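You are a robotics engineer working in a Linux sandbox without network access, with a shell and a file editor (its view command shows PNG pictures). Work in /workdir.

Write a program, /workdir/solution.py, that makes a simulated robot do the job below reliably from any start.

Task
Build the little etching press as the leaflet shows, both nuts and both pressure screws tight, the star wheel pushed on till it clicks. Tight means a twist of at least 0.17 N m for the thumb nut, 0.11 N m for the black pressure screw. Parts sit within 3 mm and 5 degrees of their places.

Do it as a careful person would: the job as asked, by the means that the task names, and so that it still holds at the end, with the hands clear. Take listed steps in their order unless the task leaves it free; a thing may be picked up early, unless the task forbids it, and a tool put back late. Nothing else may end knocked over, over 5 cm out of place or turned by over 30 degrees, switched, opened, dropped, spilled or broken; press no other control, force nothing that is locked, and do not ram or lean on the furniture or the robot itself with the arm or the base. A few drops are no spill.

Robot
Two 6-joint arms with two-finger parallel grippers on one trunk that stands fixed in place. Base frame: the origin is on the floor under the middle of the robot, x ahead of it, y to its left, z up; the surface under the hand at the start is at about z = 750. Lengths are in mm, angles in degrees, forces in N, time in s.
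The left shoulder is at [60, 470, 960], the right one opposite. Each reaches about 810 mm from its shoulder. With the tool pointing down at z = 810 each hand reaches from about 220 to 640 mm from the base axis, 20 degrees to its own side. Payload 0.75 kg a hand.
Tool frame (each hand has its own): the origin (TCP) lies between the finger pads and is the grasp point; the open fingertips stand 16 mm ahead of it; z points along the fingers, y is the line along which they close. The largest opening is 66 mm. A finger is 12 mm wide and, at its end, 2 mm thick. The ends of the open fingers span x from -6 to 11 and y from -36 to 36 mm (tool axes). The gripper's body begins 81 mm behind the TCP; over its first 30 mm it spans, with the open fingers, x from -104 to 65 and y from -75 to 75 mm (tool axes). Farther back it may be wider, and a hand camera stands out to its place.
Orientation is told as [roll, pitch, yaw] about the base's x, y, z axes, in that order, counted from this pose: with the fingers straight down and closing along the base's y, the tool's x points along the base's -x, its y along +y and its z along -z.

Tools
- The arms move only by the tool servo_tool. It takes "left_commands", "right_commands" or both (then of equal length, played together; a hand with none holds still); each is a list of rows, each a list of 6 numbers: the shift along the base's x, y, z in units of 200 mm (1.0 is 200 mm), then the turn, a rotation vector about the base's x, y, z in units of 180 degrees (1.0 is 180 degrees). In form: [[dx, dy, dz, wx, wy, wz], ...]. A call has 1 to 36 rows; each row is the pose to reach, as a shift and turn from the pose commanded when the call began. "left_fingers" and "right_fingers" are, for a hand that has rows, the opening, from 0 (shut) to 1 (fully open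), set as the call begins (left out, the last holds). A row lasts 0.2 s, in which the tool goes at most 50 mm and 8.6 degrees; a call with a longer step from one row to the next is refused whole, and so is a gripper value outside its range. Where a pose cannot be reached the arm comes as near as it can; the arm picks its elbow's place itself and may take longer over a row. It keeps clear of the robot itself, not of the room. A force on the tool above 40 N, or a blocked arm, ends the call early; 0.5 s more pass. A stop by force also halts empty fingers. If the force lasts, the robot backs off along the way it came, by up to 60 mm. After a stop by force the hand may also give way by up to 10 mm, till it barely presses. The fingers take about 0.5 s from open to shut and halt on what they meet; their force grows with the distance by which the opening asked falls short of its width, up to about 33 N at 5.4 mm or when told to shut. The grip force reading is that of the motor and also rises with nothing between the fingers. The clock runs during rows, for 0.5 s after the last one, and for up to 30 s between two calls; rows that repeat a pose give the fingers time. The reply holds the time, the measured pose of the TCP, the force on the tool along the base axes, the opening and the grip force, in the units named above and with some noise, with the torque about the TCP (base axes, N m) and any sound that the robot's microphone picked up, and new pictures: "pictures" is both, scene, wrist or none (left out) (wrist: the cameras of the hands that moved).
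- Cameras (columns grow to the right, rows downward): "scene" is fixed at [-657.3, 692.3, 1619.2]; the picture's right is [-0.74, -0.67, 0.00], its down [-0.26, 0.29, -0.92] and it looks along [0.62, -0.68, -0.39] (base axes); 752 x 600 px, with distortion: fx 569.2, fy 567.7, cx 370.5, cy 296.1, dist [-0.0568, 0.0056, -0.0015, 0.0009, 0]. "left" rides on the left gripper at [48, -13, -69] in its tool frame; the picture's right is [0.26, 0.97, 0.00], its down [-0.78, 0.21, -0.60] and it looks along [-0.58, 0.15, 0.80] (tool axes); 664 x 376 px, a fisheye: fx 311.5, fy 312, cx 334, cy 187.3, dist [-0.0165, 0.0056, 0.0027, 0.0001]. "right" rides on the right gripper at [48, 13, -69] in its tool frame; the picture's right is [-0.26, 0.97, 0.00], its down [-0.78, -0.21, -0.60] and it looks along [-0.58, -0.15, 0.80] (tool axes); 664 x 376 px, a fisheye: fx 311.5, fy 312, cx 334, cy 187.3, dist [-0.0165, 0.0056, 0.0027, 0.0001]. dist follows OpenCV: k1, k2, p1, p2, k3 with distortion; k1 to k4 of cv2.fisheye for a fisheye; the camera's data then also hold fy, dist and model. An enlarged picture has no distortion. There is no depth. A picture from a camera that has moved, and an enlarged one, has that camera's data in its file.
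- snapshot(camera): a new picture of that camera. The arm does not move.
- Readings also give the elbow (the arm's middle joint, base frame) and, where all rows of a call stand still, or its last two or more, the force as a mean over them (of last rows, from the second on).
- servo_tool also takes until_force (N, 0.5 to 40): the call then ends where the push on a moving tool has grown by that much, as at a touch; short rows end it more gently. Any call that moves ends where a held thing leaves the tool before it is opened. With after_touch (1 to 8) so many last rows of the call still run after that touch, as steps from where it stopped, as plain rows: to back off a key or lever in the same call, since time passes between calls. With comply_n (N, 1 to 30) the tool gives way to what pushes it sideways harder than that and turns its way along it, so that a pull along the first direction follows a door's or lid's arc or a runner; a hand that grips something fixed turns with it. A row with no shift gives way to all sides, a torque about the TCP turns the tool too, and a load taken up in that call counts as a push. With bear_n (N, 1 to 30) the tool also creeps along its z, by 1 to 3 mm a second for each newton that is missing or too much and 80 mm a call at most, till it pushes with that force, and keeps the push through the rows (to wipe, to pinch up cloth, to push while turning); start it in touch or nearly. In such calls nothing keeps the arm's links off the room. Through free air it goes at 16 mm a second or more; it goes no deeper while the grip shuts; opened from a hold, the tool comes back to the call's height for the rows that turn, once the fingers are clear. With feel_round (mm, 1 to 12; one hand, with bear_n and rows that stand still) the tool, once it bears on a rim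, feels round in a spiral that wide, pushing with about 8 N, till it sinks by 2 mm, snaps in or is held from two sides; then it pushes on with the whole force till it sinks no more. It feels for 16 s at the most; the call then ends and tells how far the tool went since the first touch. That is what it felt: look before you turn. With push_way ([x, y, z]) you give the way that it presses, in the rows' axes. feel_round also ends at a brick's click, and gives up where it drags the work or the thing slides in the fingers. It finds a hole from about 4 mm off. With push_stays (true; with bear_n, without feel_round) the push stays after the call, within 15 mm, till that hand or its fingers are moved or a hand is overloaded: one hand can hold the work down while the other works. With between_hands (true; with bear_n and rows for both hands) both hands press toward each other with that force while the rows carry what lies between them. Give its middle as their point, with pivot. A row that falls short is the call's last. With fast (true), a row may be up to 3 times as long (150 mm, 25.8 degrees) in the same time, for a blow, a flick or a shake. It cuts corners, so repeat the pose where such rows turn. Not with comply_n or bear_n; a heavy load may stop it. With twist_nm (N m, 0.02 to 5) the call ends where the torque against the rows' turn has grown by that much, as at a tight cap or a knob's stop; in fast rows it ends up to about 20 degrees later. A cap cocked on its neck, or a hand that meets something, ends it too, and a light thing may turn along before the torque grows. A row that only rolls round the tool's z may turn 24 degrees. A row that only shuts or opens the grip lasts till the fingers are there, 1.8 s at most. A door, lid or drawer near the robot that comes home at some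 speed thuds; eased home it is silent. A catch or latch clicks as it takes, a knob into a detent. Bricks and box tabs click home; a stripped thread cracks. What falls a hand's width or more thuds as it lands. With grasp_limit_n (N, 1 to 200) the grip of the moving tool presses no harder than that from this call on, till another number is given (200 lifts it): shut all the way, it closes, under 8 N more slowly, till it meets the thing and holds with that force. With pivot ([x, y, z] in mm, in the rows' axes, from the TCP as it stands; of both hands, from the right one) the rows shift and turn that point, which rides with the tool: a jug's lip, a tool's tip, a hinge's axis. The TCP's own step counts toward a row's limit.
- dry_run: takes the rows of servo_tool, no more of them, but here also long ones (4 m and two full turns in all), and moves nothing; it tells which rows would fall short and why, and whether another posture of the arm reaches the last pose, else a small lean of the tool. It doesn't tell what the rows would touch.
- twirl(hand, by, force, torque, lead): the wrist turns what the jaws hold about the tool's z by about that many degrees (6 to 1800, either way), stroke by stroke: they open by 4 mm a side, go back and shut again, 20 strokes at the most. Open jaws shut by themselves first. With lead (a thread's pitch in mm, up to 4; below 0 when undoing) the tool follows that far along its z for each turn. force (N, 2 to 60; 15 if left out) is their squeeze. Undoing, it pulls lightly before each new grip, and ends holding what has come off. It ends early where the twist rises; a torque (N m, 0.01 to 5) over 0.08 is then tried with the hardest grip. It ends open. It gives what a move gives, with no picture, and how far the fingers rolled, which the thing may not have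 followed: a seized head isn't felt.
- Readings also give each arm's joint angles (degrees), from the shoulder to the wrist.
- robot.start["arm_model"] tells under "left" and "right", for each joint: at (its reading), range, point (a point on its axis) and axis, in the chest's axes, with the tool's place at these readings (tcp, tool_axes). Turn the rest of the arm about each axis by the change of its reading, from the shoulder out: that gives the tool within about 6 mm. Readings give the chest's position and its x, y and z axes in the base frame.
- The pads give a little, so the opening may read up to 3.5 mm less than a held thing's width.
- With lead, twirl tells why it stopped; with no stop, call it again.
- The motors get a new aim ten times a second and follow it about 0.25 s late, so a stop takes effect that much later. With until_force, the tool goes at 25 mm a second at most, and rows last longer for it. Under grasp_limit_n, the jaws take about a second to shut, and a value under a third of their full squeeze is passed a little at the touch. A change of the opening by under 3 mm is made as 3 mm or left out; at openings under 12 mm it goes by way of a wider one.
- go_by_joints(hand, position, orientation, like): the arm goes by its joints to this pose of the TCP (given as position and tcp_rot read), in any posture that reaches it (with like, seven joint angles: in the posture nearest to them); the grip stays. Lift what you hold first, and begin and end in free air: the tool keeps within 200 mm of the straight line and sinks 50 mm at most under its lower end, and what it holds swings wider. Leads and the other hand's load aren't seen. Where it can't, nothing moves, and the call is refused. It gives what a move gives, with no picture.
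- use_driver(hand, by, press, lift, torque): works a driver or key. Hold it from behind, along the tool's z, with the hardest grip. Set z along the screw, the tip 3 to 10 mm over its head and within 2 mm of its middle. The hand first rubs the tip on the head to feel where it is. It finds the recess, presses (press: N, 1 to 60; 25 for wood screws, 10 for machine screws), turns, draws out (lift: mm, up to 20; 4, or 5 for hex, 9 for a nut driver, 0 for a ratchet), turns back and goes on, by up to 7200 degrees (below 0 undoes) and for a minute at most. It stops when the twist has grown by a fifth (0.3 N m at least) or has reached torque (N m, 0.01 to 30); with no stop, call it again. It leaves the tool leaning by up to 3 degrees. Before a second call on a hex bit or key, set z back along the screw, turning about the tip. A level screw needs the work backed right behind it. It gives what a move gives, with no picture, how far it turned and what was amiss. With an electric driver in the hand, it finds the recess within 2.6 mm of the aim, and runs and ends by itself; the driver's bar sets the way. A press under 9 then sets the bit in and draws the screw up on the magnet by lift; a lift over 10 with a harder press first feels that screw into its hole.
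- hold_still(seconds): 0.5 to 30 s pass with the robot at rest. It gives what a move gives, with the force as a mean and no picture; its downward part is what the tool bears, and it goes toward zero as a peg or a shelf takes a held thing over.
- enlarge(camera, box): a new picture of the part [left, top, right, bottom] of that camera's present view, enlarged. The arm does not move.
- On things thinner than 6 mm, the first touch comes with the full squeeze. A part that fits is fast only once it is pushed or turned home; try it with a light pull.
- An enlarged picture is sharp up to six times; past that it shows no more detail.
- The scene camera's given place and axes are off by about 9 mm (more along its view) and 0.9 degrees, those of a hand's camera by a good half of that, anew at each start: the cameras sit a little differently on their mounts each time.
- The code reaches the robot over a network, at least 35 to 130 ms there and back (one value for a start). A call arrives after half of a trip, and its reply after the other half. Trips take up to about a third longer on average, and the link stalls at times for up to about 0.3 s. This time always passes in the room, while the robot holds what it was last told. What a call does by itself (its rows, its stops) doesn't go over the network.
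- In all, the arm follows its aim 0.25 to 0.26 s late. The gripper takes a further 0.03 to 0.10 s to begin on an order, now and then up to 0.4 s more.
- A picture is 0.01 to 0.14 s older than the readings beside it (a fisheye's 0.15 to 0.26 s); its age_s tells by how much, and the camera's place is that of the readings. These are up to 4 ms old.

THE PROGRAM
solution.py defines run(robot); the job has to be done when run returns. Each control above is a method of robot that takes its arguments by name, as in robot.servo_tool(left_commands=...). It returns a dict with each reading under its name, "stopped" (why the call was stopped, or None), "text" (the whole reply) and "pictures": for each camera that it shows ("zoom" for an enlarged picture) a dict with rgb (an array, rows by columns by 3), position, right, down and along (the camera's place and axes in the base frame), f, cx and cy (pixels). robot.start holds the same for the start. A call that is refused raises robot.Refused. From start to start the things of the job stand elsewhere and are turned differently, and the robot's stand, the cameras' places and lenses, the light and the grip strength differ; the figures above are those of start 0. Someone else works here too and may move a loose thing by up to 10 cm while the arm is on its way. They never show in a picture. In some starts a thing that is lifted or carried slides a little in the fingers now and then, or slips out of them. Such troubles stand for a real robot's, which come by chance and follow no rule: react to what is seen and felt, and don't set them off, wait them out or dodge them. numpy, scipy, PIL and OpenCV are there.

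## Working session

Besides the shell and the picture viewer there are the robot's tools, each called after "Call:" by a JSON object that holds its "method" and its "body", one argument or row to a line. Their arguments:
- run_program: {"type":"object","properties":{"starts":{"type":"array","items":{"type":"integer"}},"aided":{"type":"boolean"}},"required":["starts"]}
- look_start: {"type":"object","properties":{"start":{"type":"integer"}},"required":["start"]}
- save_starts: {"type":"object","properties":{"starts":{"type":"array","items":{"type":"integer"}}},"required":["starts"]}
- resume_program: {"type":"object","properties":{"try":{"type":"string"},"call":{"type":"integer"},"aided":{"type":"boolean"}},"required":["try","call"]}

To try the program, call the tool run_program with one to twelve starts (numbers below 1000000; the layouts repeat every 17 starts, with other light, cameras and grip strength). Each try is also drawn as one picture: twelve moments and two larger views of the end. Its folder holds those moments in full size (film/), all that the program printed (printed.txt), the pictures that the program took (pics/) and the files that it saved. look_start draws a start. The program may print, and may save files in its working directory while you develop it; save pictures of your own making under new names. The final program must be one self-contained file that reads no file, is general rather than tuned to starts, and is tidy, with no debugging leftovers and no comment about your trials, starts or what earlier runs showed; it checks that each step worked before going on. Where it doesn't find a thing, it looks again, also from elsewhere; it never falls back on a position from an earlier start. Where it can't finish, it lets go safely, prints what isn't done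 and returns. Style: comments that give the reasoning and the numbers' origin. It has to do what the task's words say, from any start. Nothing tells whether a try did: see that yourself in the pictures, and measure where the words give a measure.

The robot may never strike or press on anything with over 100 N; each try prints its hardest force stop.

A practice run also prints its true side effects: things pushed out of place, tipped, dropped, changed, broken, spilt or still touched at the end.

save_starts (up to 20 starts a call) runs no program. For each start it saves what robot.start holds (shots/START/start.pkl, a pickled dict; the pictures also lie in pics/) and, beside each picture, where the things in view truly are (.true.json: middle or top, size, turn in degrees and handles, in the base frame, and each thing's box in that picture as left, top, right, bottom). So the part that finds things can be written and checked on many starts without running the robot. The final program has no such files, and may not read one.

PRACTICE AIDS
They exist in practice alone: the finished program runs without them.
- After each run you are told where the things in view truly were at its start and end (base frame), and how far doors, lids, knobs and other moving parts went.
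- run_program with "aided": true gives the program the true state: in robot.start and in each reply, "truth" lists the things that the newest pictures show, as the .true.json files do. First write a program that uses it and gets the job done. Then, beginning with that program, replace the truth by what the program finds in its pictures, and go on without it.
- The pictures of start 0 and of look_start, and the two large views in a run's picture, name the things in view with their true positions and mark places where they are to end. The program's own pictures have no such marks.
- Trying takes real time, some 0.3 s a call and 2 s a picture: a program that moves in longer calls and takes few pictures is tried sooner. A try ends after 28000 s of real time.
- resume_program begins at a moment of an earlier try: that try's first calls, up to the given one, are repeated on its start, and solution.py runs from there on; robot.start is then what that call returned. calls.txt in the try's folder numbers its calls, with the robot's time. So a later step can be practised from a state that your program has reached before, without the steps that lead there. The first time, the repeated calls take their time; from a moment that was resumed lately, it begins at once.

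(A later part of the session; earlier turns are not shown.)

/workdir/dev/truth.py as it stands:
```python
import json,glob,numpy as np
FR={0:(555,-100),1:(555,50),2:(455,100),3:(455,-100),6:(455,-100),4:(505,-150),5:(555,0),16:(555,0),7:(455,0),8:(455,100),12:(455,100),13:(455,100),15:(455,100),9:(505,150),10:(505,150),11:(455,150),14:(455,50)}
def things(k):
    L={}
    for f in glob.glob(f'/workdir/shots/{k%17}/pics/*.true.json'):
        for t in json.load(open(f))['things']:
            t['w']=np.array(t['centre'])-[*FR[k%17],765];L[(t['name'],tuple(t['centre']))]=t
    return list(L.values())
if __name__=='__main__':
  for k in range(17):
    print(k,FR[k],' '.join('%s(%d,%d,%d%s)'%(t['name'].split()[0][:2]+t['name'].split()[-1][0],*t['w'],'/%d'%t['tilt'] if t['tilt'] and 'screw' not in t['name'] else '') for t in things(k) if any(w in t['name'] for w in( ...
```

```bash
cd /workdir; cat src/40_arm.py src/05_dev.py dev/devaid.py
```

```text
# ---------------------------------------------------------------------------------------------
# One arm. Joint angles q: shoulder azimuth, upper arm from the upright, elbow bend, forearm roll,
# wrist bend, tool roll. Link lengths and ranges follow from robot.start["arm_model"].
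# ---------------------------------------------------------------------------------------------
UPPER_ARM, FOREARM, TOOL = 305.94, 300., 199.7
OPEN = 66.
DOWN = turn(Y, 180)                 # the tool at roll, pitch and yaw 0
# Some degrees inside the joints' ranges, and 10 degrees off the stretched elbow and straight wrist.
LOWEST = np.array([-120, -45, 10, -160, 12, -168])
HIGHEST = np.array([120, 79, 152, 160, 120, 168])
# Friction holds each joint this far short of its aim, and it gives way this far per N m (measured
# by pressing on the board).
PLAY = np.array([.29, .6, .36, .1, .1, .2])
GIVE = np.array([.7, .23, .24, 1.05, .55, 0])
# How far the arm may differ from what the motors tell: its foot (6), each joint's zero (6) and the
# camera's mount (6). The foot's values also take up the first, rough sight of the frame.
ARM_DOUBT = np.array([40, 40, 20, 1, 1, 8, .01, 1.2, 1.2, 5, 4, 4, 5, 5, 12, .6, .6, .6])


def links(q):
    """The poses of the six links, counted from the shoulder."""
    T, poses = SAME, []
    for j, (axis, reach) in enumerate(((Z, 0), (Y, 0), (Y, UPPER_ARM), (Z, FOREARM), (Y, 0), (Z, 0))):
        T = T @ pose(reach * Z) @ turn(axis, q[..., j])
        poses.append(T)
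    return poses


def forward(q):
    return links(q)[-1] @ pose(TOOL * Z)


def inverse(T):
    """Joint angles with the elbow up; where T is too far, the elbow comes out straight."""
    wrist = T[..., :3, 3] - TOOL * T[..., :3, 2]
    far = length(wrist)
    bend = np.arccos(np.clip((far ** 2 - UPPER_ARM ** 2 - FOREARM ** 2) / (2 * UPPER_ARM * FOREARM), -1, 1))
    lean = np.arccos(wrist[..., 2] / far) - np.arctan2(FOREARM * np.sin(bend), UPPER_ARM + FOREARM * np.cos(bend))
    q = np.degrees([np.arctan2(wrist[..., 1], wrist[..., 0]), lean, bend])
    M = turn(Y, -q[1] - q[2]) @ turn(Z, -q[0]) @ T
    rest = [np.arctan2(M[..., 1, 2], M[..., 0, 2]), np.arccos(np.clip(M[..., 2, 2], -1, 1)),
            np.arctan2(M[..., 2, 1], -M[..., 2, 0])]
    return np.stack([*q, *np.degrees(rest)], -1)


def give(q, loads):
    """Degrees by which each joint gives way to loads: (link, mm along its z, force in the shoulder's axes)."""
    L, torque = links(q), np.zeros(np.shape(q))
    for j, axis in enumerate((2, 1, 1, 2, 1, 2)):
        for link, out, force in loads:
            if link >= j:
                lever = at(L[link], out * Z) - L[j][..., :3, 3]
                torque[..., j] += (np.cross(lever / 1000, force) * L[j][..., :3, axis]).sum(-1)
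    return GIVE * torque


def sag(q):
    """How far the links' weights (N, fitted to the arm's droop) draw each joint."""
    return give(q, [(1, .7 * UPPER_ARM, -5.8 * Z), (2, .35 * FOREARM, -2.9 * Z), (3, -.15 * FOREARM, -2.9 * Z),
                    (5, 92, -4.9 * Z)])


def reachable(q, slack=0):
    return ((q > LOWEST - slack) & (q < HIGHEST + slack)).all(-1)


def paced(postures, pace):
    """Rows along a chain of postures, at pace mm or 8 degrees a row, easing in and out."""
    dense = np.vstack([postures[0], *(between(a, b, 1.5)[1:] for a, b in zip(postures, postures[1:]))])
    d = as_step(inv(forward(dense[:-1])) @ forward(dense[1:]))
    time = np.r_[0, np.cumsum(np.maximum(length(d[:, :3]) / pace, length(d[:, 3:]) / 8) + 1e-9)]
    n = int(time[-1] + 2.2)
    speeds = np.minimum(1, np.minimum(np.arange(n) + 1, np.arange(n, 0, -1) - .5) / 2)
    ticks = np.cumsum(speeds) / speeds.sum() * time[-1]
    return np.stack([np.interp(ticks, time, column) for column in dense.T], 1)


class Trouble(Exception):
    """A step did not go as planned."""


class Arm:
    """Turns true tool poses into commands and readings into true poses.

    The motors' readings are off by several degrees, but in a steady way: a fixed error of the arm's
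    foot, of each joint's zero and of the camera's mount. These are solved from sights of the frame."""

    def __init__(self, robot, name):
        self.robot, self.name, self.heard = robot, name, ''
        start = robot.start
        self.shoulder = pose(np.add(start['arm_model'][name]['point'][1], np.round(start['chest position'])))
        self.read(start)
        self.lens = Picture(start['pictures'][name])
        self.told_mount = inv(self.told) @ self.lens.told
        self.skin = hand_skin(self.told_mount[:3, 3])
        self.told_foot = pose((-500, 0, -760)) @ self.shoulder      # a guess until the frame is found
        self.sights = []
        self.errors, self.doubt = np.zeros(18), np.diag(ARM_DOUBT ** 2)
        self.aim, self.anchored = self.told, False      # the commanded pose, and whether it is sure
        self.bias, self.side = np.zeros(6), np.zeros(6)
        self.opening, self.held, self.cast = OPEN, None, np.ones(3)

    def read(self, reply):
        self.reply = reply
        odd = {k: v for k, v in reply.items() if k.split('_')[0].split(' ')[0] not in ('t', 'left', 'right', 'chest', 'text', 'pictures', 'truth', 'stopped', 'arm', 'stops')}  # DEV
        odd and note('ODD', str(odd)[:200])  # DEV
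        rot = Rotation.from_euler('xyz', reply[self.name + '_tcp_rot'], degrees=True).as_matrix()
        self.told = pose(reply[self.name + '_position'], rot) @ DOWN
        self.q = inverse(inv(self.shoulder) @ self.told)
        self.width = reply[self.name + '_grip_width']
        self.heard += str(reply.get('heard') or '')

    def call(self, control, **arguments):
        try:
            self.read(getattr(self.robot, control)(**arguments))
        except self.robot.Refused as refusal:
            raise Trouble(f'the {self.name} arm refused: {refusal}')

    # ----- true poses
    def tool(self, q=None, errors=None):
        e = self.errors if errors is None else errors
        return self.told_foot @ step(e[..., :6]) @ forward((self.q if q is None else q) + e[..., 6:12])

    def mount(self, errors=None):
        return self.told_mount @ step((self.errors if errors is None else errors)[..., 12:])

    def camera(self, q=None, errors=None):
        return self.tool(q, errors) @ self.mount(errors)

    def joints(self, T):
        q = inverse(inv(self.told_foot @ step(self.errors[:6])) @ T)
        return np.where(q[..., 2:3] > 1, q - self.errors[6:12], 0)      # 0 is never reachable

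    def camera_slopes(self, q):
        """How the frame's pose in the camera's axes changes with each error, for a stack of postures."""
        nudged = self.camera(q[:, None], self.errors + .01 * np.eye(18))
        return np.swapaxes(as_step(nudged @ inv(self.camera(q))[:, None]), 1, 2) / .01

    def calibrate(self, picture, fit):
        """Takes one more sight of the frame into the estimate of the arm's errors."""
        floor = np.diag(np.square([.1, .1, .1, .03, .03, .03]))        # the readings' rounding
        self.sights.append((picture.q, inv(fit.T) @ picture.camera, np.linalg.inv(np.linalg.inv(fit.weight) + floor)))
        q, cameras, weights = map(np.array, zip(*self.sights))
        prior = np.diag(ARM_DOUBT ** -2.)
        for round_ in range(8):
            miss, J = as_step(cameras @ inv(self.camera(q))), self.camera_slopes(q)
            odd = np.einsum('ni,nij,nj->n', miss, weights, miss) * (round_ > 2)
            W = weights / (1 + odd / 30)[:, None, None]                # a false sight counts little
            self.doubt = np.linalg.inv(prior + np.einsum('nia,nij,njb->ab', J, W, J))
            self.errors = self.errors + self.doubt @ (np.einsum('nia,nij,nj->a', J, W, miss) - prior @ self.errors)

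    # ----- pictures
    def picture(self, data, mask_fingers=True):
        picture = Picture(data)
        picture.q = inverse(inv(self.shoulder) @ picture.told @ inv(self.told_mount))
        picture.camera, picture.cast = self.camera(picture.q), self.cast
        if mask_fingers:
            mask = np.zeros(picture.rgb.shape[:2], np.uint8)
            for piece in finger_pieces(self.width):
                P = at(inv(self.mount()), skin([piece], 8))
                uv = picture.project(P[P[:, 2] > 5])
                cv2.fillConvexPoly(mask, cv2.convexHull(np.clip(uv, -9000, 9000).astype(np.int32)), 1)
            rim = 2 * int(picture.f[0] / 110) + 1       # about 0.7 mm more at the fingertips
            picture.fingers = cv2.dilate(mask, np.ones((rim, rim))) > 0
        return picture

    def snapshot(self):
        return self.picture(self.robot.snapshot(camera=self.name)['pictures'][self.name])

    def zoom(self, middle, radius, mask_fingers=True):
        """An enlarged picture of the ball round that point."""
        P = at(inv(self.camera()), middle)
        half = np.clip(self.lens.f[0] * radius / length(P), 32, self.lens.size[1] / 2 - 1)
        uv = np.clip(self.lens.project(P), half, self.lens.size - half)
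        reply = self.robot.enlarge(camera=self.name, box=[int(v) for v in (*(uv - half), *(uv + half))])
        return self.picture(reply['pictures']['zoom'], mask_fingers)

    def look(self, shape, T):
        """The sharpest picture that holds all of the shape."""
        middle = at(T, shape.middle)
        if shape.radius + 8 > .5 * length(middle - self.camera()[:3, 3]):
            return self.snapshot()
        return self.zoom(middle, shape.radius + 14)

    # ----- moving
    def anchor(self):
        """Rows count from the commanded pose, which no reply tells; this makes it known. Free air only."""
        T = self.shoulder @ forward(self.q - sag(self.q))
        rot = Rotation.from_matrix((T @ DOWN)[:3, :3]).as_euler('xyz', degrees=True)
        try:
            self.call('go_by_joints', hand=self.name, position=T[:3, 3].tolist(), orientation=rot.tolist())
        except Trouble:
            return
        self.aim, self.anchored = T, True
        self.bias, self.side = np.zeros(6), np.zeros(6)

    def forget_aim(self):
        """At a stop the commanded pose becomes the measured one, and the arm then sags under it."""
        self.aim, self.anchored = self.shoulder @ forward(self.q - sag(self.q)), False
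        self.bias, self.side = np.zeros(6), np.zeros(6)

    def aims(self, path, push=None):
        """The commands that take the joints along the path: each leads its joint by the play. For a push
        (a force at the finger pads) it leads further by what the joint gives way under it: an aim
        simply set beyond the work would press mostly sideways, as the arm is far stiffer along its reach."""
        here, side, sides = self.q, self.side, []
        for q in path:
            moves = abs(q - here) > .04
            here, side = np.where(moves, q, here), np.where(moves, np.sign(q - here), side)
            sides.append(side)
        lead = PLAY * np.array(sides)
        if push is not None:
            lead += give(path, [(5, TOOL + 10, push @ (self.told_foot @ step(self.errors[:6]))[:3, :3])])
        return self.shoulder @ forward(path - sag(path) + self.bias + lead), side

    def rows(self, aims):
        turns = as_step(aims @ inv(self.aim))[:, 3:]
        for before, w in zip(turns, turns[1:]):     # past half a turn, count on instead of jumping back
            w -= 360 * unit(w) * (length(w - before) > 180)
        return np.c_[(aims[:, :3, 3] - self.aim[:3, 3]) / 200, turns / 180].round(6).tolist()

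    def send(self, aims, **options):
        self.call('servo_tool', **{self.name + '_commands': self.rows(aims)}, **options)
        self.aim = aims[-1]
        if self.reply['stopped']:
            self.forget_aim()
            raise Trouble(f"the {self.name} arm was stopped: {self.reply['stopped']}")

    def follow(self, path, rest=3, learn=.5, push=None, **options):
        """Goes along a path of joint angles, one row each, and rests for some rows: the soft joints
        take a second to come to a stand. In free air, the share `learn` of what they then miss is
        added to their aims from there on."""
        aims, self.side = self.aims(np.array([*path] + [path[-1]] * rest), push)
        rows = []
        for a, b in zip([self.aim, *aims], aims):       # taking up the play can make a row too long
            d = as_step(inv(a) @ b)
            n = int(max(length(d[:3]) / 49, length(d[3:]) / 8.5)) + 1
            rows += [a @ step(d * k / n) for k in range(1, n + 1)]
        while rows:
            n = np.argmax(np.r_[length(np.array(self.rows(np.array(rows[:36])))[:, 3:]) > .9, True])
            self.send(np.array(rows[:n]), **options)
            rows = rows[n:]
        self.bias = self.bias + learn * np.clip(path[-1] - self.q, -1.5, 1.5)

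    def trace(self, tools, rest=3, learn=.5, **options):
        """Goes through these tool poses, one row each."""
        path = self.joints(tools)
        if not reachable(path, 4).all() or abs(np.diff([self.q, *path], axis=0)).max() > 45:
            raise Trouble(f'the {self.name} arm cannot reach that far')
        self.follow(path, rest, learn, **options)

    def glide(self, T, pace=6., rest=3, learn=.5, **options):
        """A slow move in a straight line, at pace mm a row."""
        here = self.tool()
        d = as_step(inv(here) @ T)
        n = int(max(length(d[:3]) / pace, length(d[3:]) / 4)) + 1
        self.trace(here @ step(np.outer(np.arange(1, n + 1) / n, d)), rest, learn, **options)

    def set_fingers(self, opening, **options):
        self.opening = opening
        self.send(self.aim[None], **{self.name + '_fingers': float(np.clip(opening / OPEN, 0, 1))}, **options)
import pickle, time, os  # DEV
def note(*a):  # DEV
    import numpy  # DEV
    with numpy.printoptions(precision=2, suppress=True, linewidth=200), open('notes.txt', 'a') as f:  # DEV
        print('%.0f|' % time.process_time(), *[round(float(x), 2) if isinstance(x, (float, numpy.floating)) else x for x in a], file=f)  # DEV
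def truth(arm, kind, T):  # DEV
    import sys; sys.path.insert(0, '/workdir/dev'); import devaid  # DEV
    return devaid.truth(arm, kind, T)  # DEV
def keep(*a):  # DEV
    import sys; sys.path.insert(0, '/workdir/dev'); import devaid  # DEV
    return devaid.keep(globals(), *a)  # DEV
import os,pickle,numpy as np,cv2
from truth import FR
N=[0];LAST={}
def start(): return int(os.getcwd().split('start')[-1].split('_')[0])
class Proxy:
    def __init__(s,r): s.r=r;s.start=r.start;s.Refused=r.Refused;s.n=0
    def __getattr__(s,k):
        f=getattr(s.r,k)
        def g(**a):
            s.n+=1;o=f(**a)
            if o.get('pictures'): LAST['truth']=o.get('truth')
            return o
        return g
def truth(arm,kind,T):
    t=LAST.get('truth')
    if not t: return ''
    if isinstance(t,dict): t=t.get('things',t)
    m=T[:3,:3]@kind.shape.middle+T[:3,3];o=np.array([*FR[start()%17],765])
    c=[(np.linalg.norm(np.array(x['centre'])-o-m),i) for i,x in enumerate(t) if kind.name in x['name'] and 'centre' in x]
    if not c: return 'TRUE none'
    x=t[min(c)[1]];return 'TRUE %s yaw %s tilt %s'%((np.array(x['centre'])-o).astype(int),x.get('yaw'),x.get('tilt'))
def keep(G,p,shape,T,tag,blockers=()):
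    k=460/p.rgb.shape[0];I=cv2.resize(p.rgb,None,fx=k,fy=k,interpolation=cv2.INTER_AREA)
    for u in G['seen_edges'](shape,T,p,blockers)[1]: cv2.circle(I,tuple(np.round(((u+.5)*k-.5)*8).astype(int)),5,(0,255,255),-1,cv2.LINE_AA,3)
    N[0]+=1;cv2.imwrite('k%03d_%s.jpg'%(N[0],tag),I[:,:,::-1]);G['note']('     pic',N[0])
def save(b,name):
    G_KINDS=lambda: b.missing.__func__.__globals__['KINDS']
    r=b.arms[0].robot
    st=dict(n=r.n,frame=b.frame,arms=[{k:v for k,v in vars(a).items() if k not in('robot','reply','lens','held')} for a in b.arms],
        parts=[(p.kind.name,{k:v for k,v in vars(p).items() if k not in('kind','fit')},p.fit.score) for p in b.parts],
        stands=[([k.name for k in G_KINDS() if k.stand is s][0],T) for s,T in b.stands],start={k:v for k,v in r.start.items()},held=[b.parts.index(a.held) if a.held else None for a in b.arms])
    pickle.dump(st,open(name+'.pkl','wb'));return r.n
def load(G,robot,f):
    st=pickle.load(open(f,'rb'));r=Proxy(robot);now=r.start;r.start=st['start'];b=G['Bench'](r);r.n=st['n'];b.frame=st.get('frame',b.frame)
    class F: pass
    for n,v,s in st['parts']:
        p=G['Part']([k for k in G['KINDS'] if k.name==n][0],None,F());p.fit.score=s;vars(p).update(v);b.parts.append(p)
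    for a,v,h in zip(b.arms,st['arms'],st['held']):
        vars(a).update(v);a.reply=now;a.held=None if h is None else b.parts[h]
    b.stands=[([k.stand for k in G['KINDS'] if k.name==s[0]][0],s[1]) for s in st['stands'] if isinstance(s,tuple)]
    return b
def memory():
    import resource
    return resource.getrusage(resource.RUSAGE_SELF).ru_maxrss//1024
```

```bash
cd /workdir; cat src/50_site.py src/60_search.py
```

```text
# ---------------------------------------------------------------------------------------------
# What stands where, and paths that keep clear of it.
# ---------------------------------------------------------------------------------------------
class Site:
    """A map of the greatest height at each millimetre: all obstacles count as solid down to the table."""
    CORNER, SIZE = np.array([-500, -850]), np.array([900, 1700])

    def __init__(self, solids):
        self.heights = np.full(self.SIZE, TABLE_TOP, np.float32)
        x0, x1, y0, y1 = BOARD - np.repeat(self.CORNER, 2)
        self.heights[x0:x1, y0:y1] = BOARD_TOP
        self.widened = {}
        for shape, T in solids:
            for body, planes in zip(shape.bodies, np.split(shape.planes, shape.first[1:])):
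                self.add(at(T, body), planes @ inv(T))

    def add(self, corners, planes):
        lo = np.clip(np.floor(corners[:, :2].min(0) - self.CORNER), 0, self.SIZE - 1).astype(int)
        hi = np.clip(np.ceil(corners[:, :2].max(0) - self.CORNER) + 1, 1, self.SIZE).astype(int)
        x, y = np.ogrid[lo[0]:hi[0], lo[1]:hi[1]]
        top, bottom = corners[:, 2].max(), corners[:, 2].min()
        for a, b, c, d in planes:
            room = .3 - (a * (x + self.CORNER[0]) + b * (y + self.CORNER[1]) + d)
            if c > -1e-3:
                top = np.minimum(top, room / max(c, 1e-3))
            else:
                bottom = np.maximum(bottom, room / c)
        patch = self.heights[lo[0]:hi[0], lo[1]:hi[1]]
        np.maximum(patch, np.where(top >= bottom, top, TABLE_TOP), out=patch)

    def over(self, P, margin):
        """How high the points are over the highest thing within margin mm of them."""
        if margin not in self.widened:
            self.widened[margin] = cv2.dilate(self.heights, np.ones((2 * margin + 1,) * 2)).astype(np.float16)
        i = np.clip(P[..., 0] + (.5 - self.CORNER[0]), 0, self.SIZE[0] - 1).astype(np.int32)
        j = np.clip(P[..., 1] + (.5 - self.CORNER[1]), 0, self.SIZE[1] - 1).astype(np.int32)
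        return P[..., 2] - self.widened[margin][i, j]

    def room(self, arm, tools, opening, carried=None, wide=False, least=0):
        """By how much each tool pose could sink before the hand comes too near to something: within a
        millimetre at the fingertips for careful moves; quick ones stray by up to a centimetre. Below
        `least` the answer is not worked out fully."""
        tips, roots = both_fingers(TIP_SKIN, opening), both_fingers(ROOT_SKIN, opening)
        groups = [(arm.skin, 6, 3), (tips, 1, 0), (roots, 4, 2)] + [(carried, 1, 0)] * (carried is not None)
        room = np.full(len(tools), np.inf)
        for some in (slice(0, None, 13), slice(None)):
            for points, margin, height in groups:
                left = np.flatnonzero(room > least)
                for i in np.array_split(left, len(left) // 300 + 1):
                    P = at(tools[i], points[some])
                    over = self.over(P, margin + 10 * wide) - height - 12 * wide
                    if wide:        # also over the tallest loose part, wherever someone may have put it
                        over = np.minimum(over, P[..., 2] - 44)
                    room[i] = np.minimum(room[i], over.min(1))
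        return room

    def leeway(self, arm, q, wide, least=0):
        """The room in each posture, for the hand with its present opening and load."""
        carried = arm.held and at(arm.held.grip, arm.held.kind.shape.P[::3])
        return self.room(arm, arm.tool(q), arm.opening, carried, wide, least)

    def clears(self, arm, q, wide):
        return self.leeway(arm, q, wide) > 0


def strain(q):
    """A cost that keeps postures away from the joints' ends, the stretched elbow and the straight wrist."""
    near = np.maximum(0, 1 - np.minimum(q - LOWEST, HIGHEST - q) / [10, 9, 15, 25, 18, 25])
    return np.where(reachable(q), (2 * near ** 2).sum(-1), np.inf)


def effort(a, b):
    """About the seconds that a move between two postures takes."""
    return (np.abs(a - b) / [25, 25, 35, 40, 40, 40]).max(-1)


def ways_up(arm, site, q):
    """Chains of postures from q to where the hand has room all round, each with its cost. They go
    straight up and then tip the upper arm back, which lifts the hand even at full stretch."""
    line = np.vstack([q, arm.joints(pose(np.outer(np.arange(10, 131, 10), Z)) @ arm.tool(q))])
    smooth = 1 + np.cumprod(reachable(line[1:]) & (abs(np.diff(line, axis=0)).max(1) < 20)).sum()
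    lifts, ways = np.array([0, 2, 4, 7, 10, 14, 19, 26]), []
    for n in {1, min(4, smooth), smooth}:
        bend = line[n - 1]
        tops = np.maximum(bend - np.outer(lifts, np.eye(6)[1]), np.minimum(LOWEST, bend))
        free = site.clears(arm, tops, True)
        if free.any():
            room = site.leeway(arm, between(bend, tops[free][0], .5), False, -np.inf)
            if room.min() >= min(0, room[0]):
                ways += [(n + lift, np.vstack([line[:n], top])) for lift, top in zip(lifts[free], tops[free])]
    return ways


def find_way(arm, site, goal):
    """Rows from here to the goal: slowly up, quickly across, slowly down."""
    downs = ways_up(arm, site, goal)
    pairs = [(i + j, up, down) for i, up in ways_up(arm, site, arm.q) for j, down in downs]
    for _, up, down in sorted(pairs, key=lambda pair: pair[0])[:60]:
        if site.clears(arm, between(up[-1], down[-1], 1.2), True).all():
            legs = (up, 24), (np.array([up[-1], down[-1]]), 42), (down[::-1], 20)
            return np.vstack([paced(chain, pace) for chain, pace in legs if np.ptp(chain, axis=0).any()] + [goal])
    return None


def travel(arm, site, goal, **options):
    """A move through free air. False where there is no way or the robot itself is in it."""
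    path = find_way(arm, site, goal)
    if path is None:
        note('no way', arm.q, goal)  # DEV
        return False
    if not arm.anchored and site.clears(arm, arm.q[None], True)[0]:
        arm.anchor()
    trial = arm.rows(arm.aims(path)[0][::-1][::len(path) // 36 + 1][::-1])
    text = arm.robot.dry_run(**{arm.name + '_commands': trial})['text']
    if 'every row' not in text:
        note('dry run refuses', arm.q, goal, len(trial), text)  # DEV
        return False
    arm.bias = arm.bias * .5
    arm.follow(path, rest=4, **options)
    return True


def views(arm, site, target, distances, lowest=45, count=500):
    """Postures that show the target between the open fingers, from at least `lowest` degrees up."""
    random = np.random.default_rng(int(arm.reply['t'] * 10))
    spin, roll = random.uniform(-180, 180, (2, count))
    slant = np.degrees(np.arccos(random.uniform(np.sin(np.radians(lowest)), 1, count)))
    # The fingers take up the picture's lower half, so the target is put 8 degrees above its middle.
    cameras = pose(target) @ turn(Z, spin) @ turn(Y, 180 - slant) @ turn(Z, roll) \
        @ pose(-random.uniform(*distances, count)[:, None] * Z) @ turn(X, -8)
    q = arm.joints(cameras @ inv(arm.mount()))
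    q = q[strain(q) < 1]
    return q[site.clears(arm, q, True)]


def travel_to_best(arm, site, postures, costs):
    for i in np.argsort(costs + effort(postures, arm.q) + strain(postures))[:8]:
        if travel(arm, site, postures[i]):
            return True
    return False


def park(arm, site):
    """Takes the hand up and out to its own side, where the other arm never comes."""
    side = np.sign(arm.shoulder[1, 3])
    if side * arm.q[0] < 5 or arm.q[1] > 5:
        travel_to_best(arm, site, np.array([[side * a, -5, 100, 0, 80, r] for a in (10, 25) for r in (0, arm.q[5])]), 0)


# ---------------------------------------------------------------------------------------------
# Finding the frame, and calibrating an arm on it.
# ---------------------------------------------------------------------------------------------
def green_patches(picture):
    """The middles of green patches on the table that are large enough for the frame, largest first."""
    mask = cv2.morphologyEx(picture.colour('green').astype(np.uint8), cv2.MORPH_OPEN, np.ones((5, 5)))
    _, _, stats, centres = cv2.connectedComponentsWithStats(mask)
    spots = picture.on_plane(centres[1:], 30)
    areas = stats[1:, 4] * (length(spots - picture.camera[:3, 3]) / picture.f[0]) ** 2
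    return [spots[i] for i in np.argsort(-areas) if areas[i] > 4000 and length(spots[i] - picture.camera[:3, 3]) < 750]


def match_frame(picture, poses, within):
    """The fit of the frame that starts from one of these poses, if there is a sure one."""
    fits = []
    for T in [poses[0], *slide(FRAME, poses, picture, within)[1][:5]]:
        for span in (4, 10):
            fit = Fit(FRAME, T, [picture], [20, 20, 20, 6, 6, 6], span)
            fits.append(Fit(FRAME, fit.T, [picture], [20, 20, 20, 6, 6, 6], 2.5))
        best = max(fits, key=lambda fit: fit.score)
        if best.score > .72:
            break
    note('frame', len(poses), [round(float(f.score), 2) for f in fits], best.count, as_step(best.T))  # DEV
    return best if best.score > .62 and best.count > 500 else None


def find_frame(arm, site):
    """Looks for the frame and makes it the origin of this arm's world."""
    random = np.random.default_rng(0)
    for y in (0, 200, -200, 0, 350, -350):
        spot = np.array([0, y, 30.])
        for _ in range(3):
            q = views(arm, site, spot, (300, 380), 40, 1500)
            q = q[at(arm.tool(q), arm.skin)[..., 0].max(1) < max(spot[0], -50) + 70]     # short of the leaflet
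            if not travel_to_best(arm, site, q, angle(arm.camera(q)[:, :3, 0], Y) / 20):
                break
            picture = arm.snapshot()
            patches = green_patches(picture)
            if not patches:
                break
            spot = patches[0]
            # The hand may be tilted by several degrees; the nameplate faces the robot more or less.
            poses = pose(spot) @ step(random.normal(size=(200, 6)) * [0, 0, 10, 4, 4, 10]) @ pose(-30 * Z)
            fit = match_frame(picture, poses, 40)
            if fit:
                yaw = np.degrees(np.arctan2(fit.T[1, 0], fit.T[0, 0]))
                move = inv(pose(fit.T[:3, 3] * [1, 1, 0]) @ turn(Z, yaw * (abs(yaw) > 12)))
                arm.told_foot, picture.camera, fit.T = move @ arm.told_foot, move @ picture.camera, move @ fit.T
                arm.calibrate(picture, fit)
                return
    raise Trouble(f'the {arm.name} hand cannot find the press frame')


def calibrate(arm, site):
    """Looks at the frame from the postures that tell most about the arm's errors. Nine such sights
    leave about 0.3 mm of doubt."""
    random = np.random.default_rng(0)
    noise = np.diag(np.square([.2, .2, .3, .08, .08, .06]))
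    grey = np.array(grid(range(-130, 101, 15), range(-170, 171, 15), [BOARD_TOP]))     # the board tells the cast
    tried, casts = [arm.q], []
    while len(arm.sights) < 9 and len(tried) < 20:
        rough = len(arm.sights) < 3
        q = views(arm, site, FRAME.middle - 15 * Z, (290, 400) if rough else (215, 380), 42, 2000)
        q = q[at(arm.tool(q), np.vstack([arm.skin, FINGERTIP]))[..., 2].min(1) > (185 if rough else 145)]
        J = arm.camera_slopes(q)
        gain = np.linalg.slogdet(np.eye(6) + J @ arm.doubt @ np.swapaxes(J, 1, 2) @ np.linalg.inv(noise))[1]
        again = np.exp(-effort(q[:, None], np.array(tried)) ** 2).sum(1)
        moved = len(q) and travel_to_best(arm, site, q, 5 * again - 2.5 * gain / (gain.std() + 1e-9))
        tried.append(arm.q)
        if moved:
            picture = arm.zoom(FRAME.middle - 15 * Z, 125)
            J = arm.camera_slopes(picture.q[None])[0]
            guesses = np.vstack([np.zeros(6), random.multivariate_normal(np.zeros(6), J @ arm.doubt @ J.T, 80)])
            fit = match_frame(picture, step(guesses), abs(guesses).max())
            if fit:
                arm.calibrate(picture, fit)
                uv = picture.pixels(grey[~FRAME.hides(grey, picture.camera[:3, 3])])
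                casts += list(picture.sample(picture.blurred(2), uv[picture.shows(uv)]) + 1)
    if len(arm.sights) < 6:
        raise Trouble(f'the {arm.name} hand sees the frame too seldom to be calibrated')
    arm.skin = hand_skin(arm.told_mount[:3, 3], arm.mount()[:3, 3])
    arm.cast = np.median(casts / np.mean(casts, 1, keepdims=True), 0)


# ---------------------------------------------------------------------------------------------
# Finding the loose parts and keeping track of them.
# ---------------------------------------------------------------------------------------------
class Part:
    def __init__(self, kind, T, fit=None):
        self.kind, self.T, self.fit = kind, T, fit
        self.grip = self.width = None       # while it is held: its pose in the tool's axes, its width there
        self.untouched, self.seated, self.entry = True, False, 12.      # entry: see Places

    def middle(self):
        return at(self.T, self.kind.shape.middle)

    def covers(self, P, grow=3):
        return self.kind.shape.holds(at(inv(self.T), np.atleast_2d(P)), grow)

    def meets(self, other):
        inner = at(other.T, .8 * other.kind.shape.corners + .2 * other.kind.shape.middle)
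        return self.covers(inner, 0).mean() > .1 or self.covers(other.middle(), 0)[0]


def convincing(kind, fit, picture):
    """Whether the fit is the part. Glare can hide its colour, so a very clear outline does without."""
    uv = picture.pixels(at(fit.T, kind.tinted))
    uv = uv[picture.shows(uv)]
    tinted = len(uv) and picture.sample(picture.colour(kind.colour), uv).mean() > .5
    return fit.score > (kind.sure if tinted else max(kind.sure, .72)) and fit.weakest > .28


def in_view(shape, T, picture, blockers=()):
    """The share of the shape's edges that the picture shows."""
    P = at(T, shape.sketch(at(inv(T), picture.camera[:3, 3]))[0])
    seen = picture.shows(picture.pixels(P))
    for other, place in blockers:
        seen &= ~other.hides(at(inv(place), P), at(inv(place), picture.camera[:3, 3]))
    return seen.mean()


def on_table(P):
    """Where a part could lie: the table ends 35 mm before the board, and the leaflet stands behind it."""
    x, y = P[..., 0], abs(P[..., 1])
    return (x > BOARD[0] - 35) & (x < np.where(y > 215, 320, 143)) & (y < 680)


def guesses(kind, spot, picture, within):
    """The likeliest poses of such a part near the spot, with their scores, best first."""
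    flat = kind.lying(7.5 if kind.shape.radius > 40 else 15)
    around = np.array(grid([-1, 1], [-1, 1], [0]))
    levels = ground(spot + around * min(kind.shape.radius + 4, 45))
    poses = [pose(z * Z) @ flat for z in {*levels, *(levels + kind.raised * (levels == BOARD_TOP))}]
    if np.ptp(levels) and not kind.raised:      # it may lean on the board's edge, one end on the table
        leaning = turn(np.cross(levels @ around, Z), np.degrees(np.arctan(np.c_[[2.5, 4.5, 6.5]] / kind.shape.radius * 1.4)))
        poses += list(pose((TABLE_TOP + 5) * Z) @ leaning @ flat)
    return slide(kind.shape, pose(spot * [1, 1, 0]) @ np.vstack(poses), picture, within)


def fit_lying(kind, T, picture, span, blockers=()):
    """Fits a part that lies on something. Near the board's edge it may be well tilted."""
    at_edge = np.ptp(ground(at(T, kind.shape.corners * 1.2))) > 0 and not kind.raised
    doubt = [10, 10, 3, 8, 8, 10] if at_edge else [10, 10, 1, 4, 4, 10] if kind is SCREW else [10, 10, 1, 1, 1, 10]
    return Fit(kind.shape, T, [picture], doubt, span, blockers)


def seeds(picture, kinds):
    """Spots worth a closer look, each with the kinds that could lie there."""
    eye, found = picture.camera[:3, 3], []
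    for colour in {kind.colour for kind in kinds} - {'pale'} | ({'black'} if STAR in kinds else set()):
        mask = cv2.morphologyEx(picture.colour(colour).astype(np.uint8), cv2.MORPH_CLOSE, np.ones((3, 3)))
        _, _, stats, centres = cv2.connectedComponentsWithStats(cv2.morphologyEx(mask, cv2.MORPH_OPEN, np.ones((4, 4))))
        spots = picture.on_plane(centres[1:], 5)
        for spot, area in zip(spots, stats[1:, 4] * (length(spots - eye) / picture.f[0]) ** 2):
            rivals = [k for k in KINDS if ('black' if k is STAR else k.colour) == colour      # the star by its hub
                      and 60 < area < 3 * k.shape.radius ** 2 + 300 and (k is not BUSH or ground(spot) == BOARD_TOP)]
            if set(rivals) & set(kinds) and on_table(spot) and length(spot - eye) < 450:
                if max(guesses(k, spot, picture, 16 + k.shape.radius / 4)[0][0] for k in rivals) > .3:
                    found.append((spot, rivals))
    # Steel and felt have no colour to go by, so their outlines are tried all over the picture.
    pale = [k for k in KINDS if k.colour == 'pale']
    cells = np.array(grid(range(-220, 320, 60), range(-660, 680, 60), [10.]))
    cells = cells[picture.shows(picture.pixels(cells), 20) & (length(cells - eye) < 430) & on_table(cells)]
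    for kind in [k for k in pale if k in kinds]:
        hits = [slide(kind.shape, pose(cell * [1, 1, 0]) @ kind.lying(7.5), picture, 36) for cell in cells]
        for _, poses in sorted(hits, key=lambda hit: -hit[0][0])[:kind.count + 2]:
            fit = Fit(kind.shape, poses[0], [picture], [10, 10, 6, 1, 1, 10], 7)
            if fit.score > kind.sure and on_table(at(fit.T, .8 * kind.shape.corners)).all():
                found.append((at(fit.T, kind.shape.middle), pale))
    return sorted(found, key=lambda seed: length(seed[0] - eye))


class Bench:
    """The two arms, and all that is known to stand before them."""

    def __init__(self, robot):
        self.arms = [Arm(robot, 'left'), Arm(robot, 'right')]
        self.parts, self.stands, self.frame = [], [], SAME
        self.failures = []      # (arm, tool pose) of tries that went wrong, so that the next try differs
        self.trying, self.lost_at = None, np.zeros(3)

    def solids(self, without=None):
        return [(FRAME, self.frame)] + [(p.kind.shape, p.T) for p in self.parts if p is not without and p.grip is None]

    def site(self, without=None, also=()):
        stands = [(p.kind.stand, p.T) for p in self.parts if p.kind.raised and p.untouched]
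        return Site([*self.solids(without), (LEAFLET, SAME), *self.stands, *stands, *also])

    def blockers(self, part, eye):
        """The solids that may hide some of the part from the eye."""
        shape = part.kind.shape
        sight = between(part.middle(), eye, 15)
        return [(other, T) for other, T in self.solids(part)
                if length(sight - at(T, other.middle)).min() < other.radius + shape.radius]

    def missing(self):
        return [k for k in KINDS if sum(p.kind is k for p in self.parts) < k.count]

    def use(self, arm):
        """Takes the other arm out of this one's way."""
        for other in self.arms:
            if other is not arm:
                park(other, self.site())
        return arm

    def get_bearings(self):
        """Until the frame is found, the hands stay over anything that could stand on the table."""
        unknown = Site([(Shape([box(-499, 399, -849, 849, 0, 140)], pitch=900), SAME)])
        for arm, other in zip(self.arms[::-1], self.arms):
            park(other, unknown)
            find_frame(arm, unknown)
            calibrate(arm, self.site())

    def move_frame(self, T):
        T = pose(T[:3, 3] * [1, 1, 0]) @ turn(Z, np.degrees(np.arctan2(T[1, 0], T[0, 0])))
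        for part in self.parts:
            if part.seated:
                part.T = T @ inv(self.frame) @ part.T
        self.frame = T

    def track_frame(self, arm, insist=False):
        """The frame stands loose, and a few newtons make it creep. This looks where it is now, if it is
        in view; where it is not as expected, from farther off. True if the hand has stayed where it was."""
        for tries in range(4):
            picture = arm.zoom(at(self.frame, FRAME.middle), 180) if tries else arm.snapshot()
            built = [(p.kind.shape, p.T) for p in self.parts if p.seated]
            if arm.held:
                built.append((arm.held.kind.shape, arm.tool(picture.q) @ arm.held.grip))
            starts = [(self.frame, span) for span in (1.5, 5)]
            if tries:
                starts += [(T, 5) for T in slide(FRAME, self.frame @ turn(Z, np.arange(-30, 31, 3)), picture, 110)[1][:6]]
            fits = [Fit(FRAME, T, [picture], [span, span, .3, .1, .1, span], span, built) for T, span in starts]
            fit = max(fits, key=lambda fit: fit.score)
            note('  track', [round(float(f.score), 2) for f in fits], fit.count, as_step(fit.T), truth(arm, Kind('frame', 1, FRAME, '', [], [], []), fit.T))  # DEV
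            keep(picture, FRAME, fit.T, 'track', built)  # DEV
            if fit.score > .5 and fit.count > 150:
                self.move_frame(fit.T)
                return tries == 0
            if fits[0].count < 250 and not (insist or tries):
                return True
            site = self.site()
            q = views(arm, site, at(self.frame, FRAME.middle), (280, 380), 40, 1000)
            travel_to_best(arm, site, q, 3 * (effort(q, arm.q) < 1))
        raise Trouble('the press frame cannot be made out')

    def match(self, kind, spot, picture, within):
        """The part of that kind that the picture shows near the spot, if it does."""
        scores, poses = guesses(kind, spot, picture, within)
        frame = [(FRAME, self.frame)] if length(spot) < 260 else []
        fits = [fit_lying(kind, T, picture, 4, frame) for T in poses[:5][scores[:5] > .28]]
        fits = [fit for fit in fits if convincing(kind, fit, picture) and in_view(kind.shape, fit.T, picture, frame) > .8]
        best = max(fits, key=lambda fit: fit.evidence, default=None)
        return best and Part(kind, best.T, best)

    def adopt(self, part, picture):
        """Notes the part, unless something known explains that place in the picture as well."""
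        known = [p for p in self.parts if p.grip is None and (p.meets(part) or part.meets(p))]
        if any(p.seated or fit_lying(p.kind, p.T, picture, 3).evidence > .97 * part.fit.evidence for p in known):
            return
        note('  adopt', part.kind.name, part.middle(), part.fit.score, int(part.fit.evidence), [p.kind.name for p in known])  # DEV
        self.parts = [p for p in self.parts if p not in known] + [part]

    def identify(self, arm, spot, rivals):
        """Has a closer look at the spot and notes the parts that explain it best."""
        picture = arm.zoom(spot, max(k.shape.radius for k in rivals) + 22)
        found = [self.match(kind, spot, picture, 16 + kind.shape.radius / 4) for kind in rivals]
        note('identify', spot, [(k.name[:5], p and (round(float(p.fit.score), 2), int(p.fit.evidence))) for k, p in zip(rivals, found)])  # DEV
        for part in sorted(filter(None, found), key=lambda p: -p.fit.evidence):
            self.adopt(part, picture)

    def scan(self, arm, picture, kinds):
        """Looks through a picture for parts of these kinds that are not yet known."""
        done = []
        for spot, rivals in seeds(picture, kinds):
            sight = between(spot - 15 * unit(picture.camera[:3, 3] - spot), spot + 45 * unit(picture.camera[:3, 3] - spot), 3)
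            known = [p for p in self.parts if p.grip is None and (p.seated or p.fit.score > .58) and p.covers(sight).any()]
            if not (any(p.kind in rivals or p.kind.shape.radius > 40 for p in known) or FRAME.holds(at(inv(self.frame), sight), 2).any()
                    or any(length(spot - s) < 15 and r == rivals for s, r in done)):
                done.append((spot, rivals))
                self.identify(arm, spot, rivals)

    def look_over(self, arm, spot, kinds):
        """Searches the table round the spot from high enough to pass over anything unknown."""
        site = self.site()
        q = views(self.use(arm), site, spot, (260, 320), 45, 2000)
        q = q[at(arm.tool(q), np.vstack([arm.skin, FINGERTIP]))[..., 2].min(1) > 140]
        if travel_to_best(arm, site, q, angle(arm.camera(q)[:, :3, 2], -Z) / 8):
            self.scan(arm, arm.snapshot(), kinds)

    def nearest_arm(self, spot):
        return min(self.arms, key=lambda arm: length(spot - arm.told_foot[:3, 3]))

    def survey(self):
        """Each hand looks over its side of the table; while something is missing, also between those
        looks and farther out."""
        for k, y in enumerate(range(480, -481, -160)):
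            for x in (-180, 50)[::(-1) ** k]:
                self.look_over(self.nearest_arm(np.array([x, y, 0])), np.array([x, y, 0.]), KINDS)
        self.search(lambda: [k for k in self.missing() if k is not BUSH], self.arms[1].tool()[:3, 3])

    def search(self, wanted, near):
        """Looks from ever new places, beginning near that point, until no kind is wanted any more."""
        spots = np.array(grid([-200, -70, 60, 200], range(-560, 561, 160), [0.]))
        spots = list(np.vstack([near * [1, 1, 0], spots[on_table(spots)]]))
        while wanted() and spots:
            near = spots.pop(np.argmin(length(np.array(spots) - near)))
            self.look_over(self.nearest_arm(near), near, wanted())

    def lose(self, part):
        if not part.seated:
            self.parts.remove(part)
            self.lost_at = part.middle()

    def loose(self, kind):
        """The parts of that kind that are yet to be built in, the surest ones if too many were seen.
        It searches for them first if need be."""
        self.search(lambda: [kind] if kind in self.missing() else [], self.lost_at)
        parts = [p for p in self.parts if p.kind is kind]
        parts = [p for p in sorted(parts, key=lambda p: -p.fit.score - p.seated)[:kind.count] if not p.seated]
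        if not parts:
            raise Trouble(f'the {kind.name} is nowhere to be seen')
        return parts
```

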